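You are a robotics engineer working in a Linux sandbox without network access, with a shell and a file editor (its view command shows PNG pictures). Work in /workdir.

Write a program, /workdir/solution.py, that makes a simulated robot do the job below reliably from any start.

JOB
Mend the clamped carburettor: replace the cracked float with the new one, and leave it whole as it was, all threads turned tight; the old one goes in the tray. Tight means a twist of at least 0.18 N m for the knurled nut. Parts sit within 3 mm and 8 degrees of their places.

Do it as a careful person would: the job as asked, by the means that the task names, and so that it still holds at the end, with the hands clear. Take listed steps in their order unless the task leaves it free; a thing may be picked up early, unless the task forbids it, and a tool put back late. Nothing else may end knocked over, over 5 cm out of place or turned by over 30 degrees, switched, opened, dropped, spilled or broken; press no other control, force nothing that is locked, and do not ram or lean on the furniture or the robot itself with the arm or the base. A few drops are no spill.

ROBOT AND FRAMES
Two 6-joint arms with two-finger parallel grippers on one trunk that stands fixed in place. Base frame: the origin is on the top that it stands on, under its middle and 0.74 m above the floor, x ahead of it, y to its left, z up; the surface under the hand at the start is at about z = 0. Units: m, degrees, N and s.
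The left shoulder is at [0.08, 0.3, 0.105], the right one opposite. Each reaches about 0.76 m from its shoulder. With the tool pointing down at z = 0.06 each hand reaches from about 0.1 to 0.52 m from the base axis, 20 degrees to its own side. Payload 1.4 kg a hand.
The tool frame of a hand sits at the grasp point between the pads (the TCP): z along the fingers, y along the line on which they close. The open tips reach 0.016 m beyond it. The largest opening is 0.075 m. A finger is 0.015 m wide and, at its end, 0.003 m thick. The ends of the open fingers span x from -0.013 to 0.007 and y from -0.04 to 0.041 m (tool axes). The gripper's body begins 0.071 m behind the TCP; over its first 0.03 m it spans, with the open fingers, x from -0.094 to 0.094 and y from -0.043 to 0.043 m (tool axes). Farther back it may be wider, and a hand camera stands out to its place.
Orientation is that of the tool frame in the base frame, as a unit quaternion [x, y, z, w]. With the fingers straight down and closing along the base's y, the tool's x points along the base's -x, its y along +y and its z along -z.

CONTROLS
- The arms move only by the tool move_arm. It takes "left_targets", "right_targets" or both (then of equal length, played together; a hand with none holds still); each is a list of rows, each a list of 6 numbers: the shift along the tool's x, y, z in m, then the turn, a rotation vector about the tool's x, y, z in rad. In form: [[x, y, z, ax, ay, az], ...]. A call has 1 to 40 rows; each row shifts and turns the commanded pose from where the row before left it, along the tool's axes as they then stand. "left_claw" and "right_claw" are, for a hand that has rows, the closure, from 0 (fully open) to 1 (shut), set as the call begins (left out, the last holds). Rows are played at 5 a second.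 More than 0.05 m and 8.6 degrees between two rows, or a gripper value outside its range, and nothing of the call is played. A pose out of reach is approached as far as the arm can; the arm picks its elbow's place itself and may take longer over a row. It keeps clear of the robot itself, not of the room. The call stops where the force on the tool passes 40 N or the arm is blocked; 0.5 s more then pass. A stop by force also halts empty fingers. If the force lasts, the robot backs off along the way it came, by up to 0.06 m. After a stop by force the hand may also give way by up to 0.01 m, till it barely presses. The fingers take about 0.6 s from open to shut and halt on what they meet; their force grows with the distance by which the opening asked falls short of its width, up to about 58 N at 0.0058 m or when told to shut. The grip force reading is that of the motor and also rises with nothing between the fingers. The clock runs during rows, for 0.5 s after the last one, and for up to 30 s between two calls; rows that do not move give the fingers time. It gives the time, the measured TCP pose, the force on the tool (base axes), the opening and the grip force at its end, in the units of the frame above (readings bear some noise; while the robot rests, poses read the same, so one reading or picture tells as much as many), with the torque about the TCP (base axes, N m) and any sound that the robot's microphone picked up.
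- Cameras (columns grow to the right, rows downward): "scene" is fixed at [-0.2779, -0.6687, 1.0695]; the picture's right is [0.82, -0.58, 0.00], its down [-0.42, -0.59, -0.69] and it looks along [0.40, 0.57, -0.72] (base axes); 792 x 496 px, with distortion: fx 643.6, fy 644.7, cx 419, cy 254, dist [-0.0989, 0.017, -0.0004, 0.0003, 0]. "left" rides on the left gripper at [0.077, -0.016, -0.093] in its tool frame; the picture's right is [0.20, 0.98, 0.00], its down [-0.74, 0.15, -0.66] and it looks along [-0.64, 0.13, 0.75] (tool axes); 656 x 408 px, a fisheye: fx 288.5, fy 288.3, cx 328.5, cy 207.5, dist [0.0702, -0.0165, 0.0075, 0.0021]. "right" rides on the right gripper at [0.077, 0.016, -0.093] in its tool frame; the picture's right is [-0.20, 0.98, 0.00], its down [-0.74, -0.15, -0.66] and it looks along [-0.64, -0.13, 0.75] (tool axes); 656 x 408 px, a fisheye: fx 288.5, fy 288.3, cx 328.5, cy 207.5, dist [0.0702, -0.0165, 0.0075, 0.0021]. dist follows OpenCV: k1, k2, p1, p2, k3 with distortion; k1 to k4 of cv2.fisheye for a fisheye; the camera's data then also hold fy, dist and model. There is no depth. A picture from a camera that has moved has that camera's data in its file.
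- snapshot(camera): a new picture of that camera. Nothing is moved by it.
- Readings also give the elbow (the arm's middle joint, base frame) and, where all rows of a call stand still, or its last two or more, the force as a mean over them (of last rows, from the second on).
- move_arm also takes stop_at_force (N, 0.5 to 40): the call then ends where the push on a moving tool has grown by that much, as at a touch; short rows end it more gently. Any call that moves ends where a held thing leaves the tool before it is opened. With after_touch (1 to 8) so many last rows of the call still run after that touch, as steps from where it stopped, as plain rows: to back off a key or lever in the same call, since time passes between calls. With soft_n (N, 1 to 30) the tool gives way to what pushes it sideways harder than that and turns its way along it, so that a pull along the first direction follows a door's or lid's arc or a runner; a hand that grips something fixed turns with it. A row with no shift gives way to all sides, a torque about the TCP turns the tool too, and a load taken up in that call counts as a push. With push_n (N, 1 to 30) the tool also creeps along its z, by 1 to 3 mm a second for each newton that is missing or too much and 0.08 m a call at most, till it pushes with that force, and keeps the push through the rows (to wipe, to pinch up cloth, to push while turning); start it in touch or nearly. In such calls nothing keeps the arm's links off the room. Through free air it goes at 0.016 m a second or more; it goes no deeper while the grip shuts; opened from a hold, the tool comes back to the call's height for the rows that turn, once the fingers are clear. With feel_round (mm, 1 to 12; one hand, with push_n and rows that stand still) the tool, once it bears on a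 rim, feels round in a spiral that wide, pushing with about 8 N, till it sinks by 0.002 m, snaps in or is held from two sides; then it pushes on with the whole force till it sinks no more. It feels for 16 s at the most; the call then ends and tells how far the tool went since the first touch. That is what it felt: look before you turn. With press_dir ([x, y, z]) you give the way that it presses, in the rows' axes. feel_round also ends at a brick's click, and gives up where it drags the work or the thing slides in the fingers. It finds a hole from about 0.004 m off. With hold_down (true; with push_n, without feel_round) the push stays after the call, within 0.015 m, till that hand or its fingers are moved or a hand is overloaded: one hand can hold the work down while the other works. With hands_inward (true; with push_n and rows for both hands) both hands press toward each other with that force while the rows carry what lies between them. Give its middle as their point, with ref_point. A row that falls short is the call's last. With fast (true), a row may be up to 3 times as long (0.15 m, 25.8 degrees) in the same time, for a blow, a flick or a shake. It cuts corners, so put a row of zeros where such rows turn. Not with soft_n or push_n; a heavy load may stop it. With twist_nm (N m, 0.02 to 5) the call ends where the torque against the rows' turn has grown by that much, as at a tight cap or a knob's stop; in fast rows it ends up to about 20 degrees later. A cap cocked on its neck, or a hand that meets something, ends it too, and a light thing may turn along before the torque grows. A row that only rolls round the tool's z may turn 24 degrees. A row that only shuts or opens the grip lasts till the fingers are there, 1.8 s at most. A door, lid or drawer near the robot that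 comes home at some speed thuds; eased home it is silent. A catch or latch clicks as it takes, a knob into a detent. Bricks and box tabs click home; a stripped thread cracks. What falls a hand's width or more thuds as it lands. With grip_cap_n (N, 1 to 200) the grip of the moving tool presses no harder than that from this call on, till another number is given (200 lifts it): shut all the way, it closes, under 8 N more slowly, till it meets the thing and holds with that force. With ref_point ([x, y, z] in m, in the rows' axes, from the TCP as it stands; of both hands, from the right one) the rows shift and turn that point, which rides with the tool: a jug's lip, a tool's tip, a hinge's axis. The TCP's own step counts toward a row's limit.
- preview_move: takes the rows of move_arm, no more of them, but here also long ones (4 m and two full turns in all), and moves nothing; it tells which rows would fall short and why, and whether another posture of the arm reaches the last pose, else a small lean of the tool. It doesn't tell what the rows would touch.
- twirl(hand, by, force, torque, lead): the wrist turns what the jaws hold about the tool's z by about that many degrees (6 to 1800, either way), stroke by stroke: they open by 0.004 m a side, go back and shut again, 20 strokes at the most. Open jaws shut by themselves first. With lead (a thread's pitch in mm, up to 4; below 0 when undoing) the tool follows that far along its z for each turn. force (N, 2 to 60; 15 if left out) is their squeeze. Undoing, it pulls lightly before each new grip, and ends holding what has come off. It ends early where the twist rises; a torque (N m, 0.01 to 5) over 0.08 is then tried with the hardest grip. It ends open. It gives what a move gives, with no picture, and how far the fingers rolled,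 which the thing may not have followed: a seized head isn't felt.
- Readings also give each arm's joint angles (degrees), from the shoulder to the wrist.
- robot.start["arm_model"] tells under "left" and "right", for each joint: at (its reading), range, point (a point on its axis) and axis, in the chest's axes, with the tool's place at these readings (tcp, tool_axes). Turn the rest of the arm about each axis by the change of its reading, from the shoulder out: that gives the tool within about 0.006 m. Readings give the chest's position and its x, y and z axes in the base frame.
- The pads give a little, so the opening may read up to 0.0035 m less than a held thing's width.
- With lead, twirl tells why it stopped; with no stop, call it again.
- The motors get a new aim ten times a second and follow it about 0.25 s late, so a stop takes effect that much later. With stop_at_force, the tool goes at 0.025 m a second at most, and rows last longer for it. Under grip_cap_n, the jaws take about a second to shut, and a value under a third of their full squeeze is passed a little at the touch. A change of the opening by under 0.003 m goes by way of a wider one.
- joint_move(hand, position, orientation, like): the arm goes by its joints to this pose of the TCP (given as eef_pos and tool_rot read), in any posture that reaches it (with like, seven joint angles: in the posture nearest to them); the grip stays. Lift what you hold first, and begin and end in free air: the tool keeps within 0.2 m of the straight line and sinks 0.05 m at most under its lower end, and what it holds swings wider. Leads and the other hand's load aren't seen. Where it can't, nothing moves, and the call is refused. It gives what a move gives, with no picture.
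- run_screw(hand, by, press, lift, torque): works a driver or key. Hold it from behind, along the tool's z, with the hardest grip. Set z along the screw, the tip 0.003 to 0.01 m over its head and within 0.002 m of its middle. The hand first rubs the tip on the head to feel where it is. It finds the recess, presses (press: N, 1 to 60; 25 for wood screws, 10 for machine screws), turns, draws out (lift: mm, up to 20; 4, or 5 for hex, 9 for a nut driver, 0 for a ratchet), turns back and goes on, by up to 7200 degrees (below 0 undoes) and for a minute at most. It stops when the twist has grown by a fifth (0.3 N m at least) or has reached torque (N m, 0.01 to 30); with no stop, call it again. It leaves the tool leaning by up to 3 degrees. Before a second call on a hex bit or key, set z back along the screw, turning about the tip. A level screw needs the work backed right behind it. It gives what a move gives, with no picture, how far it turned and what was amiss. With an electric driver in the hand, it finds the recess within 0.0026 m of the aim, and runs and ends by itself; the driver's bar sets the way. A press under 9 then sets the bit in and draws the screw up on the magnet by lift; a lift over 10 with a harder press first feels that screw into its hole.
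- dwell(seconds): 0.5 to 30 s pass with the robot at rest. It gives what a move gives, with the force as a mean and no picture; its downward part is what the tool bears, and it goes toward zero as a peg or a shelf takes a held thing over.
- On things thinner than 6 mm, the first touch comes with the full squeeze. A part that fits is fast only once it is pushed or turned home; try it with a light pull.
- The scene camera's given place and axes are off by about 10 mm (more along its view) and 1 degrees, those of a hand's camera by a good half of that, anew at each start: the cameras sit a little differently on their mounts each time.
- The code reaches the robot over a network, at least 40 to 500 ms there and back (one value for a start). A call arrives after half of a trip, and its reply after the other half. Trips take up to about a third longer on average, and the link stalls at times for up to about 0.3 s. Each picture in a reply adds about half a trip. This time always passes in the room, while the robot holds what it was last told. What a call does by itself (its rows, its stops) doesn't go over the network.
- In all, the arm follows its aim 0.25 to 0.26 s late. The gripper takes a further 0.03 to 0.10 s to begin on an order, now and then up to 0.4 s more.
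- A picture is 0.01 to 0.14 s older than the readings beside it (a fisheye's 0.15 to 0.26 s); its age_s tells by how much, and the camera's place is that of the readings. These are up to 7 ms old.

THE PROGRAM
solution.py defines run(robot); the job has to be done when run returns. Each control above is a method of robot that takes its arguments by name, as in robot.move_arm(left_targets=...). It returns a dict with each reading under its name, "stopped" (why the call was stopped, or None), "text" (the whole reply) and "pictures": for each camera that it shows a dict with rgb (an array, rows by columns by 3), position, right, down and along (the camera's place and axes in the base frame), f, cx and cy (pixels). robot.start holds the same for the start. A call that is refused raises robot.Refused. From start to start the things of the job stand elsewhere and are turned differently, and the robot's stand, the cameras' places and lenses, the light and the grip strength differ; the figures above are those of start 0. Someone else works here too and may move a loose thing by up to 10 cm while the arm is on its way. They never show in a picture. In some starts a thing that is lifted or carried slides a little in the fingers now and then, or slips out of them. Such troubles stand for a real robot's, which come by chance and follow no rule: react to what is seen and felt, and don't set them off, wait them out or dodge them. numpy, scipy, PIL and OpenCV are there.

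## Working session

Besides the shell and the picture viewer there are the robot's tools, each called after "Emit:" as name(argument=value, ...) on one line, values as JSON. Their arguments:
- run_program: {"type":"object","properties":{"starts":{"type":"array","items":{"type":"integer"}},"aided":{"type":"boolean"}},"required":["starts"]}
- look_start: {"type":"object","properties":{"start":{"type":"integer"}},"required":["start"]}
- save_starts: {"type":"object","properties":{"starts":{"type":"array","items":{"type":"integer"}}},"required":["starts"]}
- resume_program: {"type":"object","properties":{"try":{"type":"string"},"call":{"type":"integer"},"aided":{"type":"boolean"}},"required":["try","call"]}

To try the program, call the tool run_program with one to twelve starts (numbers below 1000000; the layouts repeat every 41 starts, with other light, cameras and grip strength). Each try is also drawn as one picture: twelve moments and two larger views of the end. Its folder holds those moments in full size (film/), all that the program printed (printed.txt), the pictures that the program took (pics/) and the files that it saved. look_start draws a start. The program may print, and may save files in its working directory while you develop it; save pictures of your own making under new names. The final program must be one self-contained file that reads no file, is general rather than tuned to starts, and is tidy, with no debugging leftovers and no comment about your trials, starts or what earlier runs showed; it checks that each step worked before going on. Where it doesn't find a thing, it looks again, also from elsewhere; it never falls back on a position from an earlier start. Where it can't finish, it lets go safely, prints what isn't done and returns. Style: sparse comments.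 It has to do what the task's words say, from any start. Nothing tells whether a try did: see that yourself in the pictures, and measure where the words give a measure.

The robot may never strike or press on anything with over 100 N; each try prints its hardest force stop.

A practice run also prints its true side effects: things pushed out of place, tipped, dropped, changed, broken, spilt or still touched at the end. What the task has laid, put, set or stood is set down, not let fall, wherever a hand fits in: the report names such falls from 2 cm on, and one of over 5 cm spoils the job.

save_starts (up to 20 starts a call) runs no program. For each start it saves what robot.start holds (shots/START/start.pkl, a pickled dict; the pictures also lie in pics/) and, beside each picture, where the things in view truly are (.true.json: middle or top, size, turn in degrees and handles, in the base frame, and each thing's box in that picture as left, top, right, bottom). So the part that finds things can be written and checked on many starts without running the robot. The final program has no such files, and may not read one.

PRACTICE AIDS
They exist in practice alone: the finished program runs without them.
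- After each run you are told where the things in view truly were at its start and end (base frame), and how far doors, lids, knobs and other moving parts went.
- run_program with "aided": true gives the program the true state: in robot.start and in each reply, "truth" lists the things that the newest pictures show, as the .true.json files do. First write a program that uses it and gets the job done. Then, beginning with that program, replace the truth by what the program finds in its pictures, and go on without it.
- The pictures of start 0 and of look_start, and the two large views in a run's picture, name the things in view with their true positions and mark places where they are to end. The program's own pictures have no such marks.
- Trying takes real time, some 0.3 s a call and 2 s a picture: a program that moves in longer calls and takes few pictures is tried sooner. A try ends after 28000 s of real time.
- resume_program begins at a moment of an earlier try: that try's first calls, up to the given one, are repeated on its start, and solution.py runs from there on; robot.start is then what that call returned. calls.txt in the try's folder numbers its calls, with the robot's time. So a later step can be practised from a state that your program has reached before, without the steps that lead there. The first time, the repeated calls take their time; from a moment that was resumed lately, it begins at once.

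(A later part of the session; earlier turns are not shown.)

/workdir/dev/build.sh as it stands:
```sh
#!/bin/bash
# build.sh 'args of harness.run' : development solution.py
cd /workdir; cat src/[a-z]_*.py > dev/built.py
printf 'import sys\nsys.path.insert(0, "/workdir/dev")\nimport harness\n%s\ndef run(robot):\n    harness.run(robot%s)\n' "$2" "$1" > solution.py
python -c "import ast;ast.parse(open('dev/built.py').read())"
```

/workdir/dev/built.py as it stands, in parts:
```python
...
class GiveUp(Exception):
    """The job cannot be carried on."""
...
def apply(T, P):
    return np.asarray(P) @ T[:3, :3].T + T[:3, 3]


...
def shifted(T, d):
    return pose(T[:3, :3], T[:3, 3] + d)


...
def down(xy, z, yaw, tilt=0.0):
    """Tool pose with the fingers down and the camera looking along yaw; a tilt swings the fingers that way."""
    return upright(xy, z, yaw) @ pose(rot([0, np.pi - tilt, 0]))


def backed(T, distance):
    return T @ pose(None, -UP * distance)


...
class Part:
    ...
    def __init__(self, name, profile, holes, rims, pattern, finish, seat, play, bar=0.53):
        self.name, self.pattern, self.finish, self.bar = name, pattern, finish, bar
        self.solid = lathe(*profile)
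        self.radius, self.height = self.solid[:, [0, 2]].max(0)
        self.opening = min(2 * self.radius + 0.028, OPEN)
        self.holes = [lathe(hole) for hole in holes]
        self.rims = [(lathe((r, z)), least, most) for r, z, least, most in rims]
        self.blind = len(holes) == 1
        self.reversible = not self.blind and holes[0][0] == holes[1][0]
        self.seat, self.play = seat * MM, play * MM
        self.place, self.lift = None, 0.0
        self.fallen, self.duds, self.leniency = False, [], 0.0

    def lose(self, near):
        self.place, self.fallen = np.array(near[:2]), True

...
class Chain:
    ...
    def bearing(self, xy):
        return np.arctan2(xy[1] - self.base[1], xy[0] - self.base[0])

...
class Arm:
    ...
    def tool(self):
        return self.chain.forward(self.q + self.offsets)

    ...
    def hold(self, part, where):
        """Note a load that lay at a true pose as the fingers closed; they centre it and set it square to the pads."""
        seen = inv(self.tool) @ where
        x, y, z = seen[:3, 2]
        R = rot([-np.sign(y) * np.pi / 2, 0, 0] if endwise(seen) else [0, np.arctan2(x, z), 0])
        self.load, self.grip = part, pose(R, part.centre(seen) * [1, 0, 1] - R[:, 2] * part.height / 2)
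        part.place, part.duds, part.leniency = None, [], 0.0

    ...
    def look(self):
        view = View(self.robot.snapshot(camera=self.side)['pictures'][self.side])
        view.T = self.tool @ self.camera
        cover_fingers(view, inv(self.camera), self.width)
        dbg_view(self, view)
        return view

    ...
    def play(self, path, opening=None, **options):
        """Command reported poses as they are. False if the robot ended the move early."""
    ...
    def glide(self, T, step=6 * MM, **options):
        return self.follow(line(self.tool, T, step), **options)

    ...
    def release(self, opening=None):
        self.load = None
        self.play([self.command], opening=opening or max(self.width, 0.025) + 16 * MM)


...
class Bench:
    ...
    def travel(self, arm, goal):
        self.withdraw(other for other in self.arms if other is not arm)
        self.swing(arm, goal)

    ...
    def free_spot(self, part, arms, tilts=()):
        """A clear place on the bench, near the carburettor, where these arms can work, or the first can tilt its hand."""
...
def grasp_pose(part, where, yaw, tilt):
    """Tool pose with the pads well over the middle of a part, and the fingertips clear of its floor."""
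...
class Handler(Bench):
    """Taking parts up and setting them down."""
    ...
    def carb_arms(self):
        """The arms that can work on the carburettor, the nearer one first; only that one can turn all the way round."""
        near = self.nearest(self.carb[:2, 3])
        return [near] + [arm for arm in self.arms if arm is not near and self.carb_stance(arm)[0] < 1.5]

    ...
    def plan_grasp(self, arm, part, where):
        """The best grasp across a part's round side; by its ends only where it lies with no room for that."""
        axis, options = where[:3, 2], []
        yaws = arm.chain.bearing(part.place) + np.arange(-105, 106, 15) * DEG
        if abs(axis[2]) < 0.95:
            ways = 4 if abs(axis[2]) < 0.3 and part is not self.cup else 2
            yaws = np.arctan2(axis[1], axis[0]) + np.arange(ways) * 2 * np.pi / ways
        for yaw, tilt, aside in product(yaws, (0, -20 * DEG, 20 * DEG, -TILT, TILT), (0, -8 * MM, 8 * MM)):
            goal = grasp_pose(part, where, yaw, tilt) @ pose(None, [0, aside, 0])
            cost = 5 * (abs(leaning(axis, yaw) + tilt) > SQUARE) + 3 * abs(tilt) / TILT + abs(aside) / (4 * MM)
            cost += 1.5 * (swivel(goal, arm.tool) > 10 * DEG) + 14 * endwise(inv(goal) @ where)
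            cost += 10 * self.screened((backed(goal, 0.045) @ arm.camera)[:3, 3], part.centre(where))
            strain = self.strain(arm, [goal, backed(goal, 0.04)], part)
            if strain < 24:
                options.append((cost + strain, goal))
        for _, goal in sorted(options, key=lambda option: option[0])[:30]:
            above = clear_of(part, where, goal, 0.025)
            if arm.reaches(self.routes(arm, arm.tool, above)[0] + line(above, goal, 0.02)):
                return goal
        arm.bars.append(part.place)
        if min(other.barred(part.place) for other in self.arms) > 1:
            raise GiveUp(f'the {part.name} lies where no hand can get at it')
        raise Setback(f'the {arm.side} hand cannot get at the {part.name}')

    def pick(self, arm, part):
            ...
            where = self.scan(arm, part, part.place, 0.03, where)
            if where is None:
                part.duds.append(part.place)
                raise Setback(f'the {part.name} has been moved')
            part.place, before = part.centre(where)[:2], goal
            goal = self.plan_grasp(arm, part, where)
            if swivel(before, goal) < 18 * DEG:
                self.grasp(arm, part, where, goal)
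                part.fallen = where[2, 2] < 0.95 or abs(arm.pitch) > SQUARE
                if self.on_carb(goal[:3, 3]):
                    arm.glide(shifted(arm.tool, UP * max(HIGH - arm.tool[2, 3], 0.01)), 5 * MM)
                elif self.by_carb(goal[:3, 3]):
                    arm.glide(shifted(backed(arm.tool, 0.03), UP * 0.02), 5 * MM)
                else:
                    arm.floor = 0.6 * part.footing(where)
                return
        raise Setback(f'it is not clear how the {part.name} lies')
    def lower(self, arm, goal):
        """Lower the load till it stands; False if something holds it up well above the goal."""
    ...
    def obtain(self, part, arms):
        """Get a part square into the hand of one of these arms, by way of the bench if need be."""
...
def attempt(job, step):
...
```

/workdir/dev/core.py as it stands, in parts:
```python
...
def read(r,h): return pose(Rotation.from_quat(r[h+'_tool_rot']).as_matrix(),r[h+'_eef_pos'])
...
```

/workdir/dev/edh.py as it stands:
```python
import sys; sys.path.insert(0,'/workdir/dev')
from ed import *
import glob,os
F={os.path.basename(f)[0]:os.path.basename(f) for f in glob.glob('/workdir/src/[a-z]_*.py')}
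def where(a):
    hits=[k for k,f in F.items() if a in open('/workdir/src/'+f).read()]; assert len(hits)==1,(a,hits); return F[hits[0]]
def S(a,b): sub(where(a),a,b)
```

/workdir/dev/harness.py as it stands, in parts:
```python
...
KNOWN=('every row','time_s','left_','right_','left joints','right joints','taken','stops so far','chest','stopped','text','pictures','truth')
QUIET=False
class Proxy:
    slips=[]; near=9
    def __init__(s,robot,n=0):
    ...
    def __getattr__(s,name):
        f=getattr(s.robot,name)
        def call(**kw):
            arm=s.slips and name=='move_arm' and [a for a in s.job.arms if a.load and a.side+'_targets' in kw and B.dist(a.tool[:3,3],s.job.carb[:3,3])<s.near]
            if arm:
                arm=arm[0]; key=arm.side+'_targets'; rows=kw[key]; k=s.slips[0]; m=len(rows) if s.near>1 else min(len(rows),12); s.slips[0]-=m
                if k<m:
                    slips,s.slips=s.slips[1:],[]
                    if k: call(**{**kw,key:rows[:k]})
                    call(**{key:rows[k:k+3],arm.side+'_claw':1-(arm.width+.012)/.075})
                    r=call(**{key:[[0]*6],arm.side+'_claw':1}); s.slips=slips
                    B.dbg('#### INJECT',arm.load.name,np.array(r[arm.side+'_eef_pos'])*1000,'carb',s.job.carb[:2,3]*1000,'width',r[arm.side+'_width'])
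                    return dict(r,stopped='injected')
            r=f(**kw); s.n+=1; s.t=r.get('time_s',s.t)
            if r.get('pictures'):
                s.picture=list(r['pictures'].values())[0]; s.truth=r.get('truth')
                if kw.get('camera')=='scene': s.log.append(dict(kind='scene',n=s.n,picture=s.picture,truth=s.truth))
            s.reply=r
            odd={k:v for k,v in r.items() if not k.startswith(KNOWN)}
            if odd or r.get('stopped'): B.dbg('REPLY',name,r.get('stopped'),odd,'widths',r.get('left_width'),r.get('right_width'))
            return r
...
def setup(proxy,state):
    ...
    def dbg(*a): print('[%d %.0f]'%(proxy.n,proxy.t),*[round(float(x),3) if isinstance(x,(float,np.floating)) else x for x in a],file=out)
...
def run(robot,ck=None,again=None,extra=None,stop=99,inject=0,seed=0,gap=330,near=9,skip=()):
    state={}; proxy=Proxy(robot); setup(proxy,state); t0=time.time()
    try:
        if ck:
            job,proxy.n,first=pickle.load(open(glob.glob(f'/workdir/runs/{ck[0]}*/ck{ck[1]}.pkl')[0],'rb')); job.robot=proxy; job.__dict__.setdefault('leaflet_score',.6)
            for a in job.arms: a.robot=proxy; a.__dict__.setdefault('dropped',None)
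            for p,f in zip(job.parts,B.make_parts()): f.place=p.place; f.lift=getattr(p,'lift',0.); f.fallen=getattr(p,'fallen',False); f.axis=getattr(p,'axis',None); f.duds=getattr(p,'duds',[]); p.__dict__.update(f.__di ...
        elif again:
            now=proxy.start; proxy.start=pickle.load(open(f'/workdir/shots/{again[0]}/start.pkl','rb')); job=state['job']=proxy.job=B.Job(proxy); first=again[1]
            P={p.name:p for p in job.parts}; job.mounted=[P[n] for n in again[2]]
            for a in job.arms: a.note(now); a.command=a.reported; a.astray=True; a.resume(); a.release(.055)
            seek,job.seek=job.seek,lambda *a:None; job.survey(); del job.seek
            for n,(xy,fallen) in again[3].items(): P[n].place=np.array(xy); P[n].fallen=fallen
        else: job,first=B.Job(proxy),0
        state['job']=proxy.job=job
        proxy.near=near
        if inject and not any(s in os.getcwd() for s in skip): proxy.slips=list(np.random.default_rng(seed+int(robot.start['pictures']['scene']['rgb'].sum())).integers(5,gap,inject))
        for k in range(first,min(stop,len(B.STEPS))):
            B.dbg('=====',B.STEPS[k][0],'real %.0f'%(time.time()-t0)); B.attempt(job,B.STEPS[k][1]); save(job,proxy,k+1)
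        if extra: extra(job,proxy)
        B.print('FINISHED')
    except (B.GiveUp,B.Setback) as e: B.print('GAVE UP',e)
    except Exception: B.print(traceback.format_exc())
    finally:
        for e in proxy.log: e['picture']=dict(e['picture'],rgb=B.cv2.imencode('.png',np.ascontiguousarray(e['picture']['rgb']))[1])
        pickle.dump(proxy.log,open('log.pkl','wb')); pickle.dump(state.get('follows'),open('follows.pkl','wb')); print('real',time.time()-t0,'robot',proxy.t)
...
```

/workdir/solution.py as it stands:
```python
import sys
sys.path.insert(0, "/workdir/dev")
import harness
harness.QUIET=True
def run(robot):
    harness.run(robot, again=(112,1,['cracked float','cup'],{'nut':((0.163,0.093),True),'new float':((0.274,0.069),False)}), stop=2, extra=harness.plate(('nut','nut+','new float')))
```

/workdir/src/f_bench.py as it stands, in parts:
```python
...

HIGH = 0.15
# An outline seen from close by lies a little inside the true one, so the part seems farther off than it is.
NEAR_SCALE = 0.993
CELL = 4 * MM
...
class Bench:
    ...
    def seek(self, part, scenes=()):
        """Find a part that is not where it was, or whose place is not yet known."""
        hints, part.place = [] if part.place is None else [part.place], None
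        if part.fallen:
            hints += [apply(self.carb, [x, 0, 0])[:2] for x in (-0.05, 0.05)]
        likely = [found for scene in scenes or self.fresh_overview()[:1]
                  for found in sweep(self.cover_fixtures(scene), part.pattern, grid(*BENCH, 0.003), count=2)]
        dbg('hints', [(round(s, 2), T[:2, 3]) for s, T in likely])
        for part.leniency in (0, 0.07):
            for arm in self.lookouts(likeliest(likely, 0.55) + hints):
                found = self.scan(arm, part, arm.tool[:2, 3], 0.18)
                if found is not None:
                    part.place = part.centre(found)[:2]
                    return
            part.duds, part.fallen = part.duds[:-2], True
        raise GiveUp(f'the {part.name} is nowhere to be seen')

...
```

View /tmp/m.png

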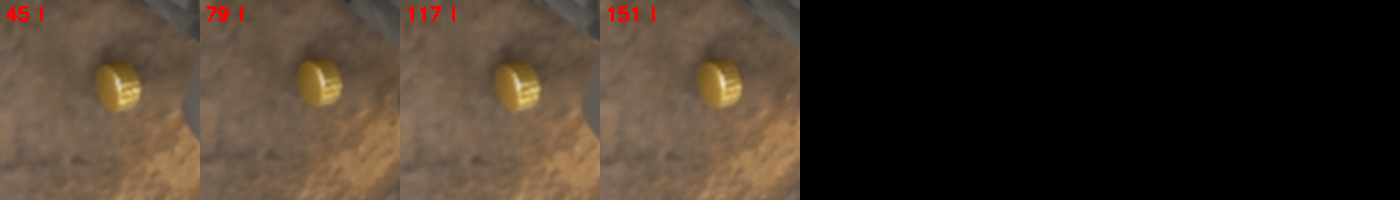

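```bash
cd /workdir; python - <<'E'
exec(open('/workdir/dev/edh.py').read())
S("for part.leniency in (0, 0.07):","for part.leniency in (0, 0.07)[:SEARCHES - part.searches]:")
S("part.duds, part.fallen = part.duds[:-2], True","part.duds, part.fallen, part.searches = part.duds[:-2], True, part.searches + 1")
S("self.fallen, self.duds, self.leniency = False, [], 0.0","self.fallen, self.duds, self.leniency, self.searches = False, [], 0.0, 0")
S("part.place, part.duds, part.leniency = None, [], 0.0","part.place, part.duds, part.leniency, part.searches = None, [], 0.0, 0")
S("HIGH = 0.15\n","HIGH = 0.15\nSEARCHES = 3\n")
h=open('dev/harness.py').read()
h=h.replace("QUIET=False\n","QUIET=False\nLIMIT=900; T0=[time.time()]\n").replace("        def call(**kw):\n","        def call(**kw):\n            if time.time()-T0[0]>LIMIT: raise B.GiveUp('test time is up')\n").replace("setup(proxy,state); t0=time.time()","setup(proxy,state); t0=T0[0]=time.time()")
open('dev/harness.py','w').write(h)
E
dev/build.sh ", stop=2, extra=harness.plate(('nut+','new float','nut'))" 'harness.QUIET=True; harness.LIMIT=560'; grep -n "LIMIT" dev/harness.py solution.py; sed -n 1,168p src/h_job.py
```

```text
dev/harness.py:9:LIMIT=900; T0=[time.time()]
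dev/harness.py:17:            if time.time()-T0[0]>LIMIT: raise B.GiveUp('test time is up')
solution.py:4:harness.QUIET=True; harness.LIMIT=560


# ---------------------------------------------------------------- the job

LIGHT, HARD = 20, 45
STROKE = 200 * DEG
ADVANCE = 1 * MM * STROKE / (2 * np.pi)
THREAD = 6 * MM
NUT_GAP = 0.044
NUT_GRIP = 0.121
TWIST = 0.34


class Job(Handler):

    def __init__(self, robot):
        super().__init__(robot)
        self.idle_twists, self.false_starts = [0.06], 0

    def reach_nut(self, arm, turn):
        """Measure the nut's height, and bring the open fingers round it."""
        yaw = arm.chain.bearing(self.carb[:2, 3]) + turn
        self.inspect(arm, self.nut, yaw)
        arm.glide(down(self.carb[:2, 3], NUT_GRIP + MM, yaw), 4 * MM, opening=NUT_GAP)

    def pinch_nut(self, arm, yaw, squeeze):
        centred = down(self.carb[:2, 3], NUT_GRIP, yaw)
        dbg('pinch at', (centred - arm.tool)[:3, 3] @ arm.tool[:3, :3] * 1000)
        if np.linalg.norm((centred - arm.tool)[:3, 3]) > 3 * MM:
            arm.glide(centred, 1.5 * MM, free=False)
            dbg('pinch now', (centred - arm.tool)[:3, 3] @ arm.tool[:3, :3] * 1000)
        if not arm.shut(2 * self.nut.radius, squeeze):
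            raise Setback('the fingers missed the nut')

    def strokes(self, arm, way, squeezes, **options):
        """Turn the nut (way +1 screws it on); after each stroke, yields whether it went all the way."""
        nut, yaw = self.nut, heading(arm.tool)
        for squeeze in squeezes:
            self.pinch_nut(arm, yaw, squeeze)
            sag = np.clip(NUT_GRIP - arm.tool[2, 3], -3 * MM, 3 * MM)
            start = shifted(arm.command, UP * 0.6 * sag)
            whole = arm.roll(way * STROKE, **options)
            dbg('stroke', way, 'lift', nut.lift * 1000, 'sag', sag * 1000, arm.force, arm.torque, (arm.tool - self.carb)[:2, 3] * 1000)
            if arm.width < 2 * nut.radius - 6 * MM:
                raise Setback('the nut has left the fingers')
            nut.lift = np.clip(nut.lift - way * ADVANCE, 0, THREAD)
            yield whole
            back = [rolled(start, way * STROKE * share) for share in (1, 1, 1, 0.5, 0, 0)]
            if arm.astray or not arm.play(back, opening=NUT_GAP):
                raise Setback('the hand was held up at the nut')

    def comes_up(self, arm):
        """Pull lightly on the nut, and tell whether it follows."""
        z = arm.tool[2, 3]
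        arm.glide(shifted(arm.tool, UP * 0.011), 3 * MM, free=False)
        dbg('pull', (arm.tool[2, 3] - z) * 1000, arm.force)
        return arm.tool[2, 3] - z > 3 * MM and arm.force[2] > -5

    def free_nut(self, arm):
        nut = self.nut
        self.reach_nut(arm, -STROKE / 2)
        for whole in self.strokes(arm, -1, [HARD] + [30] * 14):
            depth = arm.tool[2, 3] - nut.seat - nut.lift
            if whole and nut.lift > THREAD - 1.3 * ADVANCE and self.comes_up(arm):
                break
        else:
            raise Setback('the nut has not come off')
        arm.hold(self.mounted.pop(), arm.tool @ down((0, 0), depth, 0))
        arm.glide(shifted(arm.tool, UP * 0.012), 4 * MM, opening=0, grip_cap_n=SQUEEZE)
        self.sight(arm)

    def start_nut(self, arm):
        """Set the nut on the stud and give it its first turn."""
        xy, nut = self.carb[:2, 3], self.nut
        yaw = arm.chain.bearing(xy) + STROKE / 2
        self.travel(arm, self.holding(arm, xy, STUD_TOP + 0.02, yaw))
        self.sight(arm)
        aim = self.align(arm, STUD_TOP + 5 * MM, yaw)
        arm.glide(self.holding(arm, aim, STUD_TOP - 6 * MM, yaw), 2.5 * MM, free=False)
        dbg('nut down', (arm.carried[:3, 3] - [*xy, 0]) * 1000, arm.force)
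        arm.play([rolled(arm.command, STROKE * k / 20) for k in range(1, 21)], twist_nm=0.2)
        if self.comes_up(arm):
            self.false_starts += 1
            if self.false_starts % 2 == 0:
                nut.fallen = True
            raise Setback('the thread did not catch')
        arm.relax()
        arm.release()
        nut.lift = THREAD - ADVANCE
        self.mounted.append(nut)

    def run_down(self, arm):
        """Screw the nut on with a light grip, which slips before the thread can come to harm."""
        count = int(np.ceil(self.nut.lift / ADVANCE)) + 1
        for done, whole in enumerate(self.strokes(arm, 1, [LIGHT] * count, twist_nm=0.16), 1):
            if not whole or done == count:
                return arm.release()
            if self.nut.lift > MM:
                self.idle_twists.append(arm.torque[2])

    def tighten(self, arm):
        """Turn on in small steps till three readings running show the twist, over what a free nut takes."""
        self.pinch_nut(arm, heading(arm.tool), HARD)
        idle, turned, readings = max(np.median(self.idle_twists), 0.04), 0, []
        while len(readings) < 3:
            twist = arm.torque[2] - idle
            dbg('tighten', turned / DEG, twist, idle, (arm.chain.solve(arm.command, arm.q, limited=False) - arm.q)[5] / DEG)
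            readings = readings + [twist] if np.mean(readings + [twist]) > TWIST else []
            step = 0 if readings else np.clip((TWIST - twist) / 0.03, 2, 6) * DEG
            turned += step
            if turned > 100 * DEG or not arm.roll(step):
                raise Setback('the nut has not come tight')
        arm.release()
        print(f'The nut took a twist of {np.mean(readings):.2f} N m.')

    def unscrew(self):
        arm = self.carb_arms()[0]
        if self.nut in self.mounted:
            self.free_nut(arm)
        self.park(self.obtain(self.nut, [arm]), [arm])

    def lift_cup(self):
        arms = self.carb_arms()[:1]
        self.park(self.obtain(self.cup, arms), arms)

    def scrapped(self, arm):
        """Look whether the cracked float lies in the tray."""
        view = self.find_tray(arm)
        found = view and self.spot(view, self.old, self.tray[:2, 3], 0.045)
        return found is not None and self.in_tray(self.old.centre(found)[:2])

    def scrap(self):
        if self.tray is None:
            self.seek_tray()
        if self.old.place is not None and self.in_tray(self.old.place):
            arm = self.table_arms(self.tray[:2, 3], self.old)[0]
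            self.travel(arm, self.vantage(arm, self.tray[:2, 3]))
            if self.scrapped(arm):
                return
        arm = self.obtain(self.old, self.table_arms(self.tray[:2, 3], self.old))
        for z in (0.13, 0.085, 0.085):
            xy = self.tray[:2, 3]
            if arm not in self.table_arms(xy, self.old, 3):
                raise Setback(f'the tray is out of the {arm.side} hand\'s reach')
            yaw = self.stance(arm, xy, self.old)[1]
            self.travel(arm, down(xy, z, yaw))
            if not self.find_tray(arm):
                self.seek_tray()
                raise Setback('the tray was not where it had been')
            if z < 0.1 and dist(xy, self.tray[:3, 3]) < 0.02:
                break
        if not self.lower(arm, self.resting(arm, self.tray[:2, 3], yaw, self.tray[2, 3] + TRAY_FLOOR)):
            raise Setback('the float does not go into the tray')
        arm.release()
        self.old.place = arm.tool[:2, 3]
        arm.glide(down(xy, 0.11, yaw), 0.015)
        if not self.scrapped(arm):
            raise Setback('the cracked float is not seen in the tray')

    def fit(self, part, entry):
        if part not in self.mounted or part.lift > 3 * MM:
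            self.put_on(part, entry)
        arm = self.nearest_hand()
        self.inspect(arm, part, self.carb_stance(arm)[1])
        if part.lift > 3 * MM:
            raise Setback(f'the {part.name} does not sit on its seat')

    def nearest_hand(self):
```

Emit:
run_program(starts=[115,103], aided=true)

```text
start 115: the program ran to its end; ended at 163 s after 74 calls; force stops 0; side effects: none; picture: runs/052_start115/film.png
truly, at the start (base frame, m): clamped carburettor middle [0.218, 0.063, 0.053], turned -103.0 degrees; new float middle [0.185, 0.211, 0.011], turned 118.0 degrees; float cup middle [0.218, 0.063, 0.083], turned -103.0 degrees; knurled nut middle [0.218, 0.063, 0.107], turned -103.0 degrees; scrap top [0.194, -0.137, 0.004], turned -85.0 degrees; idle screw middle [0.483, -0.252, 0.079], turned to 180.0 degrees (shut 0.0, open 540.0); choke knob middle [0.448, -0.218, 0.054], slid to 0.0 (shut 0.0, open 0.013); throttle lever middle [0.47, -0.243, 0.047], turned to -0.0 degrees (shut 0.0, open 75.0); carburettor leaflet middle [0.42, 0.345, 0.133], turned -89.0 degrees; stripped carburettor middle [0.493, -0.208, 0.046], turned -70.0 degrees; oily cotton waste middle [0.367, -0.134, 0.016]; float pin middle [0.553, -0.324, 0.001], turned -37.0 degrees; jet needle middle [0.57, -0.289, 0.001], turned -44.0 degrees; big screwdriver middle [0.307, -0.361, 0.013], turned 33.0 degrees; fallen leaf middle [0.484, -0.452, 0.001], turned -120.0 degrees; float bowl middle [0.572, -0.396, 0.02], turned -48.0 degrees
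truly, at the end (base frame, m): clamped carburettor middle [0.218, 0.063, 0.053], turned -103.0 degrees; new float middle [0.185, 0.211, 0.011], turned 118.0 degrees; float cup middle [0.217, 0.063, 0.083], turned -103.0 degrees; knurled nut middle [0.267, 0.384, 0.008], turned -82.0 degrees; big screwdriver middle [0.307, -0.361, 0.013], turned 33.0 degrees; carburettor leaflet middle [0.42, 0.345, 0.133], turned -89.0 degrees; pebble middle [0.212, 0.547, 0.002], turned -40.0 degrees; sweet wrapper middle [0.233, 0.559, 0.0], its own corners [[0.211, 0.556, 0.0], [0.249, 0.545, 0.0], [0.255, 0.562, 0.0], [0.216, 0.574, 0.0]], 100% lying open; tray middle [0.194, -0.137, 0.012], turned -85.0 degrees; choke knob middle [0.448, -0.218, 0.054], slid to 0.0 (shut 0.0, open 0.013); idle screw middle [0.483, -0.252, 0.079], turned to 180.0 degrees (shut 0.0, open 540.0); throttle lever middle [0.47, -0.243, 0.047], turned to -0.0 degrees (shut 0.0, open 75.0); oily cotton waste middle [0.367, -0.134, 0.016]; pilot jet middle [0.495, -0.215, 0.083], turned -70.0 degrees; stripped carburettor middle [0.493, -0.208, 0.046], turned -70.0 degrees; float pin middle [0.553, -0.324, 0.001], turned -37.0 degrees
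truly, parts that move: idle screw turns from 0 (shut) to 540 (open) degrees: 180 at the start, 180 to 180 on the way, 180 at the end; choke knob slides from 0 (shut) to 13 (open) mm: 0 at the start, 0 to 0 on the way, 0 at the end; throttle lever turns from 0 (shut) to 75 (open) degrees: -0 at the start, -0 to -0 on the way, -0 at the end
[74] FINISHED
real 152.10625863075256 robot 163.1

start 103: the program ran to its end; ended at 540 s after 238 calls; force stops 0; side effects: none; picture: runs/052_start103/film.png
truly, at the start (base frame, m): clamped carburettor middle [0.237, 0.001, 0.053], turned -34.0 degrees; new float middle [0.248, 0.183, 0.011], turned 167.0 degrees; float cup middle [0.237, 0.001, 0.083], turned -34.0 degrees; knurled nut middle [0.237, 0.001, 0.107], turned -34.0 degrees; scrap top [0.229, -0.24, 0.004], turned -90.0 degrees; choke knob middle [0.448, -0.318, 0.054], slid to 0.0 (shut 0.0, open 0.013); pilot jet middle [0.495, -0.315, 0.083], turned -70.0 degrees; idle screw middle [0.483, -0.352, 0.079], turned to 180.0 degrees (shut 0.0, open 540.0); throttle lever middle [0.47, -0.343, 0.047], turned to -0.0 degrees (shut 0.0, open 75.0); oily cotton waste middle [0.367, -0.234, 0.016]; stripped carburettor middle [0.493, -0.308, 0.046], turned -70.0 degrees; carburettor leaflet middle [0.432, 0.236, 0.133], turned -90.0 degrees; bowl screw middle [0.51, -0.189, 0.003], turned 72.0 degrees; bowl screw middle [0.56, -0.237, 0.003], turned 9.0 degrees; tray middle [0.229, -0.24, 0.012], turned -90.0 degrees; twin float middle [0.554, -0.201, 0.009], turned -67.0 degrees
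truly, at the end (base frame, m): clamped carburettor middle [0.237, 0.001, 0.053], turned -34.0 degrees; new float middle [0.248, 0.183, 0.011], turned 167.0 degrees; float cup middle [0.236, 0.001, 0.083], turned -110.0 degrees; knurled nut middle [0.114, -0.098, 0.008], turned -62.0 degrees; scrap top [0.229, -0.24, 0.004], turned -90.0 degrees; big screwdriver middle [0.307, -0.461, 0.013], turned 33.0 degrees; carburettor leaflet middle [0.432, 0.236, 0.133], turned -90.0 degrees; tray middle [0.229, -0.24, 0.012], turned -90.0 degrees; oily cotton waste middle [0.367, -0.234, 0.016]; choke knob middle [0.448, -0.318, 0.054], slid to 0.0 (shut 0.0, open 0.013); pebble middle [0.214, 0.45, 0.002], turned -43.0 degrees; sweet wrapper middle [0.233, 0.459, 0.0], its own corners [[0.211, 0.457, 0.0], [0.249, 0.445, 0.0], [0.255, 0.462, 0.0], [0.217, 0.474, 0.0]], 100% lying open; throttle lever middle [0.47, -0.343, 0.047], turned to -0.0 degrees (shut 0.0, open 75.0); idle screw middle [0.483, -0.352, 0.079], turned to 180.0 degrees (shut 0.0, open 540.0); pilot jet middle [0.495, -0.315, 0.083], turned -70.0 degrees; stripped carburettor middle [0.493, -0.308, 0.046], turned -70.0 degrees
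truly, parts that move: choke knob slides from 0 (shut) to 13 (open) mm: 0 at the start, 0 to 0 on the way, 0 at the end; idle screw turns from 0 (shut) to 540 (open) degrees: 180 at the start, 180 to 180 on the way, 180 at the end; throttle lever turns from 0 (shut) to 75 (open) degrees: -0 at the start, -0 to -0 on the way, -0 at the end
[238] FINISHED
real 560.5059881210327 robot 537.6
```

```bash
cd /workdir; for s in 115 103; do echo == $s; grep -E '####|>>>|plan|spotted|grasp |shut|park|truth|grip nut' runs/052_start$s/dbg.txt | sed -E 's/truth.*(knurl[^]]*\][T0-9]*).*/\1/' | awk 'NR>12' | cut -c1-130 | uniq -f2 | head -70; done
```

```text
== 115
[40 96] shut 0.025 0.025
[55 133]   knurl[217, 62, 128]T4
[55 133] grip nut [0.9  0.9  0.52 0.46] [-1.18 -0.16 14.58] [ 1.18 -0.16  1.6   0.24  2.16  0.  ]
[58 140]   knurl[250, 284, 136]T2
[58 140] grip nut [0.97 0.91 0.81 0.24] [ 0.1  -0.25 14.07] [-0.77 -0.03 -0.14  0.02  0.43 -0.  ]
[58 140] park nut [0.24 0.28] pitch 0.149
[64 149]   knurl[254, 282, 0]
[64 149] spotted nut 0.882 [241.55 280.37   7.02]
[65 149] plan nut -6.137 0.0 [ 0. -0.  1.]
[68 153]   knurl[254, 282, 0]
[68 153] spotted nut 0.994 [240.49 281.07   7.04]
[71 157] grasp nut miss [-0.45 -0.77 -0.08] [-0.2  0.5 -0.1]
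[72 159] shut 0.025 0.025
[74 163] #### RESULT nut+ None calls None 74 secs None FAIL the nut slipped from the fingers
[74 163] >>> FINISHED
== 103
[48 125] shut 0.025 0.025
[61 157]   knurl[236, 2, 127]
[61 157] grip nut [0.96 0.96 0.36 0.45] [-0.42 -0.16 13.77] [ 0.42 -0.16 -1.48  0.23  1.5   0.  ]
[64 163]   knurl[128, 106, 138]
[64 163] grip nut [1.   1.   0.32 0.38] [-0.08 -0.3  13.09] [ 0.16 -0.04 -0.06  0.03  0.14  0.  ]
[64 163] park nut [0.14 0.12] pitch 0.094
[70 175]   knurl[130, 108, 0]
[70 175] spotted nut 0.893 [142.01 120.08   6.44]
[71 175] plan nut -65.457 0.0 [-0.  0.  1.]
[74 179]   knurl[130, 108, 0]
[74 179] spotted nut 0.909 [139.89 120.47   8.26]
[77 184] grasp nut miss [-0.68 -0.92 -1.32] [ 0.1 -1.5  0.3]
[78 187] shut 0.025 0.025
[81 193]   knurl[221, 383, 137]
[81 193] grip nut [0.25 0.45 0.52 0.27] [ 5.98  0.52 17.18] [ 7.    0.52  1.8  -0.63  3.41 -0.  ]
[81 193] park nut [0.18 0.42] pitch 89.557
[84 197]   knurl[180, 426, 137]T3
[84 197] grip nut [0.53 0.58 0.34 0.34] [ 1.78 -0.04 16.28] [-0.09 -0.46  4.66  0.22  2.95 -0.  ]
[84 197] park nut [0.18 0.42] pitch 89.726
[94 220]   knurl[184, 425, 0]
[94 220] spotted nut 0.691 [187.5  411.75  14.16]
[94 220] regrip nut 90.0 (array([ 8.05, -9.24,  6.37]), np.float64(-0.0020756890481988346)) [ 0.02  0.19 20.12] [-4.1  0.1 13.2]
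[95 224] grasp nut miss [-4.03  7.23  2.32] [-2.3  0.9  4.4]
[96 226] shut 0.025 0.024
[98 229]   knurl[186, 430, 25]
[98 229] grip nut [0.84 0.85 0.81 0.35] [-4.5   0.38 22.91] [-0.58  0.38  0.79  0.13  6.81 -0.  ]
[106 245]   knurl[176, 433, 0]
[106 245] spotted nut 0.864 [171.85 429.25   7.15]
[106 245] plan nut 31.821 0.0 [ 0. -0.  1.]
[109 251]   knurl[176, 433, 0]
[109 251] spotted nut 0.904 [170.41 428.97   7.08]
[109 251] plan nut 2.507 0.0 [ 0.   -0.01  1.  ]
[112 258]   knurl[176, 433, 0]
[112 258] spotted nut 0.933 [171.27 430.95   6.38]
[114 263] grasp nut miss [ 0.4  1.2 -0.1] [0.4 1.  0.8]
[115 266] shut 0.025 0.025
[121 284] #### DROP nut+
[124 288]   knurl[199, 26, 10]
[124 288] spotted nut 0.654 [214.55  36.08  15.34]
[124 288] >>> Trying again: the nut is out of the left hand's reach.
[129 306]   knurl[199, 26, 10]
[132 311] spotted nut 0.756 [204.36  21.64  19.09]
[133 311] plan nut 140.821 -20.0 [ 0.01 -0.    1.  ]
[136 329]   knurl[199, 26, 10]
[136 329] spotted nut 0.831 [207.22  24.12  22.65]
[139 338] grasp nut miss [-0.34 -1.11  0.25] [-0.7 -0.2  0.3]
[140 340] shut 0.025 0.025
[144 352]   knurl[251, -422, 117]T21
[144 352] grip nut [0.71 0.91 0.89 0.6 ] [-7.67 -0.29 26.43] [-0.68 -0.29 -7.79  0.1  -1.49 -0.  ]
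[144 352] park nut [ 0.2  -0.44] pitch -20.457
[147 356]   knurl[209, -444, 117]T20
[147 356] grip nut [0.85 0.85 0.57 0.38] [-7.64 -0.17 26.74] [ 0.17  0.   -1.29 -0.01 -0.03 -0.  ]
[147 356] park nut [ 0.2  -0.44] pitch -20.458
[156 376]   knurl[207, -437, 0]
[156 376] spotted nut 0.79 [ 196.19 -437.21   10.62]
[157 376] plan nut -45.17 0.0 [ 0. -0.  1.]
[160 383]   knurl[207, -437, 0]
[160 383] spotted nut 0.923 [ 197.89 -437.59    7.74]
[163 389] grasp nut miss [ 1.09 -1.21 -1.47] [ 0.3 -0.4  0.6]
[164 392] shut 0.025 0.025
[166 395] >>> Trying again: the nut slipped from the fingers.
[172 401]   knurl[142, -481, 0]T180
[172 401] spotted nut 0.666 [ 133.27 -478.14   17.81]
[173 401] plan nut -52.603 0.0 [-0.   -0.01 -1.  ]
[176 409]   knurl[142, -481, 0]T180
[176 409] spotted nut 0.97 [ 131.47 -478.21    7.35]
[179 416] grasp nut miss [ 0.95 -0.64  0.26] [-0.2  0.4 -0.9]
[180 418] shut 0.025 0.025
[183 423]   knurl[210, -440, 124]T179
[183 423] grip nut [0.68 0.66 0.39 0.35] [-1.3  -0.11  8.49] [-2.26 -0.11  4.25  0.7  10.5  -0.  ]
```

```bash
cd /workdir; grep -E '####' runs/052_start103/dbg.txt | cut -c1-150; dev/build.sh ", stop=2, extra=harness.drops(4,names=('nut',))" 'harness.QUIET=True; harness.LIMIT=520'; sed -i 's/+ 14 \* endwise(inv(goal) @ where)/+ (-14 if not getattr(part,"moved",0) else 14) * endwise(inv(goal) @ where)/; s/^                part.fallen = where\[2, 2\] < 0.95 or abs(arm.pitch) > SQUARE/&; part.moved = endwise(arm.grip); dbg("#### ENDWISE", part.moved)/' dev/built.py; grep -n "moved\",0\|ENDWISE" dev/built.py | cut -c1-170
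```

```text
[121 284] #### DROP nut+
[231 526] #### RESULT nut+ ([-38, 25, 18], 0) calls 121 231 secs 242 OK
[238 538] #### RESULT new float None calls None 238 secs None FAIL test time is up
1455:            cost += 1.5 * (swivel(goal, arm.tool) > 10 * DEG) + (-14 if not getattr(part,"moved",0) else 14) * endwise(inv(goal) @ where)
1496:                part.fallen = where[2, 2] < 0.95 or abs(arm.pitch) > SQUARE; part.moved = endwise(arm.grip); dbg("#### ENDWISE", part.moved)
```

Emit:
run_program(starts=[100,101], aided=true)

```text
start 100: the program ran to its end; ended at 488 s after 218 calls; force stops 0; side effects: cf nut was dropped, not set down; picture: runs/053_start100/film.png
truly, at the start (base frame, m): clamped carburettor middle [0.2, 0.003, 0.053], turned -119.0 degrees; new float middle [0.193, 0.191, 0.011], turned 85.0 degrees; float cup middle [0.2, 0.003, 0.083], turned -119.0 degrees; knurled nut middle [0.2, 0.003, 0.107], turned -119.0 degrees; scrap top [0.213, -0.255, 0.004], turned -89.0 degrees; choke knob middle [0.448, -0.318, 0.054], slid to 0.0 (shut 0.0, open 0.013); pilot jet middle [0.495, -0.315, 0.083], turned -70.0 degrees; idle screw middle [0.483, -0.352, 0.079], turned to 180.0 degrees (shut 0.0, open 540.0); throttle lever middle [0.47, -0.343, 0.047], turned to -0.0 degrees (shut 0.0, open 75.0); stripped carburettor middle [0.493, -0.308, 0.046], turned -70.0 degrees; oily cotton waste middle [0.367, -0.234, 0.016]; carburettor leaflet middle [0.419, 0.222, 0.133], turned -86.0 degrees; bowl screw middle [0.51, -0.189, 0.003], turned 72.0 degrees; bowl screw middle [0.56, -0.237, 0.003], turned 9.0 degrees; twin float middle [0.554, -0.201, 0.009], turned -67.0 degrees; plunger nut middle [0.528, -0.164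, 0.006], turned -125.0 degrees
truly, at the end (base frame, m): clamped carburettor middle [0.2, 0.003, 0.053], turned -119.0 degrees; new float middle [0.193, 0.191, 0.011], turned 85.0 degrees; float cup middle [0.2, 0.003, 0.083], turned -142.0 degrees; knurled nut middle [0.526, 0.566, 0.008], turned -151.0 degrees; scrap top [0.213, -0.255, 0.004], turned -89.0 degrees; pebble middle [0.212, 0.447, 0.002], turned -40.0 degrees; sweet wrapper middle [0.233, 0.459, 0.0], its own corners [[0.211, 0.456, 0.0], [0.249, 0.445, 0.0], [0.255, 0.462, 0.0], [0.216, 0.474, 0.0]], 100% lying open; big screwdriver middle [0.307, -0.461, 0.013], turned 33.0 degrees; tray middle [0.213, -0.255, 0.012], turned -89.0 degrees; carburettor leaflet middle [0.419, 0.222, 0.133], turned -86.0 degrees; oily cotton waste middle [0.367, -0.234, 0.016]; choke knob middle [0.448, -0.318, 0.054], slid to 0.0 (shut 0.0, open 0.013); throttle lever middle [0.47, -0.343, 0.047], turned to -0.0 degrees (shut 0.0, open 75.0); idle screw middle [0.483, -0.352, 0.079], turned to 180.0 degrees (shut 0.0, open 540.0); pilot jet middle [0.495, -0.315, 0.083], turned -70.0 degrees; stripped carburettor middle [0.493, -0.308, 0.046], turned -70.0 degrees
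truly, parts that move: choke knob slides from 0 (shut) to 13 (open) mm: 0 at the start, 0 to 0 on the way, 0 at the end; idle screw turns from 0 (shut) to 540 (open) degrees: 180 at the start, 180 to 180 on the way, 180 at the end; throttle lever turns from 0 (shut) to 75 (open) degrees: -0 at the start, -0 to -0 on the way, -0 at the end
[218] FINISHED
real 521.4917788505554 robot 487.8

start 101: the program ran to its end; ended at 438 s after 178 calls; force stops 0; side effects: none; picture: runs/053_start101/film.png
truly, at the start (base frame, m): clamped carburettor middle [0.249, 0.025, 0.053], turned -88.0 degrees; new float middle [0.21, 0.14, 0.011], turned 69.0 degrees; float cup middle [0.249, 0.025, 0.083], turned -88.0 degrees; knurled nut middle [0.249, 0.025, 0.107], turned -88.0 degrees; scrap top [0.178, -0.12, 0.004], turned -100.0 degrees; idle screw middle [0.483, -0.252, 0.079], turned to 180.0 degrees (shut 0.0, open 540.0); choke knob middle [0.448, -0.218, 0.054], slid to 0.0 (shut 0.0, open 0.013); throttle lever middle [0.47, -0.243, 0.047], turned to -0.0 degrees (shut 0.0, open 75.0); carburettor leaflet middle [0.416, 0.369, 0.133], turned -75.0 degrees; stripped carburettor middle [0.493, -0.208, 0.046], turned -70.0 degrees; oily cotton waste middle [0.367, -0.134, 0.016]; float pin middle [0.553, -0.324, 0.001], turned -37.0 degrees; jet needle middle [0.57, -0.289, 0.001], turned -44.0 degrees; big screwdriver middle [0.307, -0.361, 0.013], turned 33.0 degrees; fallen leaf middle [0.484, -0.452, 0.001], turned -120.0 degrees; float bowl middle [0.572, -0.396, 0.02], turned -48.0 degrees
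truly, at the end (base frame, m): clamped carburettor middle [0.249, 0.025, 0.053], turned -88.0 degrees; new float middle [0.21, 0.14, 0.011], turned 69.0 degrees; float cup middle [0.249, 0.026, 0.083], turned -99.0 degrees; knurled nut middle [0.227, 0.759, 0.008], turned 107.0 degrees; scrap top [0.178, -0.12, 0.004], turned -100.0 degrees; big screwdriver middle [0.307, -0.361, 0.013], turned 33.0 degrees; tray middle [0.178, -0.12, 0.012], turned -100.0 degrees; oily cotton waste middle [0.367, -0.134, 0.016]; carburettor leaflet middle [0.416, 0.369, 0.133], turned -75.0 degrees; fallen leaf middle [0.484, -0.452, 0.001], turned -120.0 degrees; choke knob middle [0.448, -0.218, 0.054], slid to 0.0 (shut 0.0, open 0.013); idle screw middle [0.483, -0.252, 0.079], turned to 180.0 degrees (shut 0.0, open 540.0); throttle lever middle [0.47, -0.243, 0.047], turned to -0.0 degrees (shut 0.0, open 75.0); plunger nut middle [0.528, -0.064, 0.006], turned -125.0 degrees; pilot jet middle [0.495, -0.215, 0.083], turned -70.0 degrees; stripped carburettor middle [0.493, -0.208, 0.046], turned -70.0 degrees
truly, parts that move: idle screw turns from 0 (shut) to 540 (open) degrees: 180 at the start, 180 to 180 on the way, 180 at the end; choke knob slides from 0 (shut) to 13 (open) mm: 0 at the start, 0 to 0 on the way, 0 at the end; throttle lever turns from 0 (shut) to 75 (open) degrees: -0 at the start, -0 to -0 on the way, -0 at the end
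[178] FINISHED
real 521.3801662921906 robot 437.9
```

```bash
cd /workdir; for s in 100 101; do echo == $s; grep -E '####|>>>|plan|spotted|grasp |shut|truth' runs/053_start$s/dbg.txt | sed -E 's/truth.*(knurl[^]]*\][T0-9]*).*/\1/' | awk '/DROP/{f=1} f' | grep -v 'False$' | grep -v ' truth' | cut -c1-130 | uniq -f2 | head -40; done
```

```text
== 100
[80 183] #### DROP nut [235.56 348.33]
[83 186]   knurl[299, 444, 0]
[83 186] spotted nut 0.876 [285.98 436.07   2.95]
[84 186] plan nut 106.036 0.0 [-0. -0.  1.]
[87 196]   knurl[299, 444, 0]
[87 196] spotted nut 0.985 [293.35 432.07   9.61]
[90 202] grasp nut miss [ 0.52  0.82 -0.74] [0.7 0.9 0.4]
[91 204] shut 0.025 0.025
[94 207]   knurl[300, 444, 133]
[97 216]   knurl[95, 107, 133]
[100 224] #### RESULT nut ([299, 444, 8], 0) calls 80 100 secs 41 OK
[103 228]   knurl[100, 108, 0]
[103 228] spotted nut 0.834 [ 97.01 116.51   3.97]
[104 228] plan nut -78.602 0.0 [ 0. -0.  1.]
[107 232]   knurl[100, 108, 0]
[107 232] spotted nut 0.939 [ 97.26 118.06   8.45]
[110 237] grasp nut miss [-0.77 -0.92  0.57] [ 1.   1.4 -0.9]
[111 239] shut 0.025 0.024
[114 247] #### DROP nut [189.11  70.9 ]
[119 260]   knurl[206, 56, 10]
[122 265] spotted nut 0.713 [201.67  54.47  22.26]
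[123 265] plan nut 68.21 0.0 [ 0.   -0.01  1.  ]
[126 277]   knurl[206, 56, 10]
[126 277] spotted nut 0.833 [210.16  55.19  19.99]
[129 284] grasp nut miss [-0.86 -1.15 -0.81] [-0.6 -0.2 -0.7]
[130 286] shut 0.025 0.025
[134 293]   knurl[118, -120, 128]
[142 314]   knurl[119, -118, 0]
[142 314] spotted nut 0.792 [ 124.81 -113.09   15.18]
[143 314] plan nut -36.086 0.0 [0. 0. 1.]
[146 319]   knurl[119, -118, 0]
[146 319] spotted nut 0.969 [ 120.27 -120.8     7.6 ]
[149 324] grasp nut miss [-0.24 -0.16 -2.02] [-0.5 -0.3 -0.2]
[150 326] shut 0.025 0.025
[153 330]   knurl[117, -122, 127]T9
[156 334]   knurl[118, 121, 132]
[159 340] #### RESULT nut ([206, 56, 18], 0) calls 114 159 secs 94 OK
[162 344]   knurl[120, 122, 0]
[162 344] spotted nut 0.888 [119.1  121.62   9.77]
[163 344] plan nut -71.68 0.0 [ 0. -0.  1.]
== 101
[87 180] #### DROP nut [217.02 436.25]
[90 184]   knurl[227, 759, 0]
[178 438] #### RESULT nut ([227, 759, 8], 0) calls 87 178 secs 258 FAIL test time is up
[178 438] >>> FINISHED
```

```bash
cd /workdir; cat >> dev/harness.py <<'E'
def lying(job,proxy):
    "lay the nut on its side, then take it by its ends"
    part=job.nut; arm=job.carb_arms()[0]; real=B.Handler.plan_grasp
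    xy=job.free_spot(part,[arm],(-B.TILT,B.TILT)); yaw=arm.chain.bearing(xy)+np.pi/2
    B.Handler.plan_grasp=lambda self,arm,part,where:B.grasp_pose(part,where,arm.chain.bearing(part.place),-B.TILT)
    try: B.attempt(job,lambda job:job.pick(arm,part))
    finally: B.Handler.plan_grasp=real
    T=B.down((0,0),0,yaw,B.TILT); low=B.apply(T,np.vstack([B.apply(arm.grip,part.solid),B.TIP_CORNERS]))[:,2].min()
    T=B.shifted(T,[*xy,-low]); job.travel(arm,B.shifted(T,B.UP*.06)); job.lower(arm,T); arm.play([arm.command]*3,opening=0,grip_cap_n=4); arm.release(); arm.glide(B.backed(arm.tool,.045),.01,free=False); part.lose(xy)
    B.dbg('#### LAID'); n0=proxy.n
    arm=B.attempt(job,lambda job:job.obtain(part,[arm])); job.travel(arm,B.shifted(arm.tool,B.UP*(.15-arm.tool[2,3]))); arm.look(); B.dbg('#### RESULT',n0,proxy.n)
E
dev/build.sh ", stop=2, extra=harness.lying" 'harness.QUIET=True; harness.LIMIT=400'; sed -i 's/+ 14 \* endwise(inv(goal) @ where)/+ (-14 if not getattr(part,"moved",0) else 14) * endwise(inv(goal) @ where)/; s/^                part.fallen = where\[2, 2\] < 0.95 or abs(arm.pitch) > SQUARE/&; part.moved = getattr(part,"moved",0) or endwise(arm.grip); dbg("#### ENDWISE", endwise(arm.grip))/' dev/built.py
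```

```text
(no output)
```

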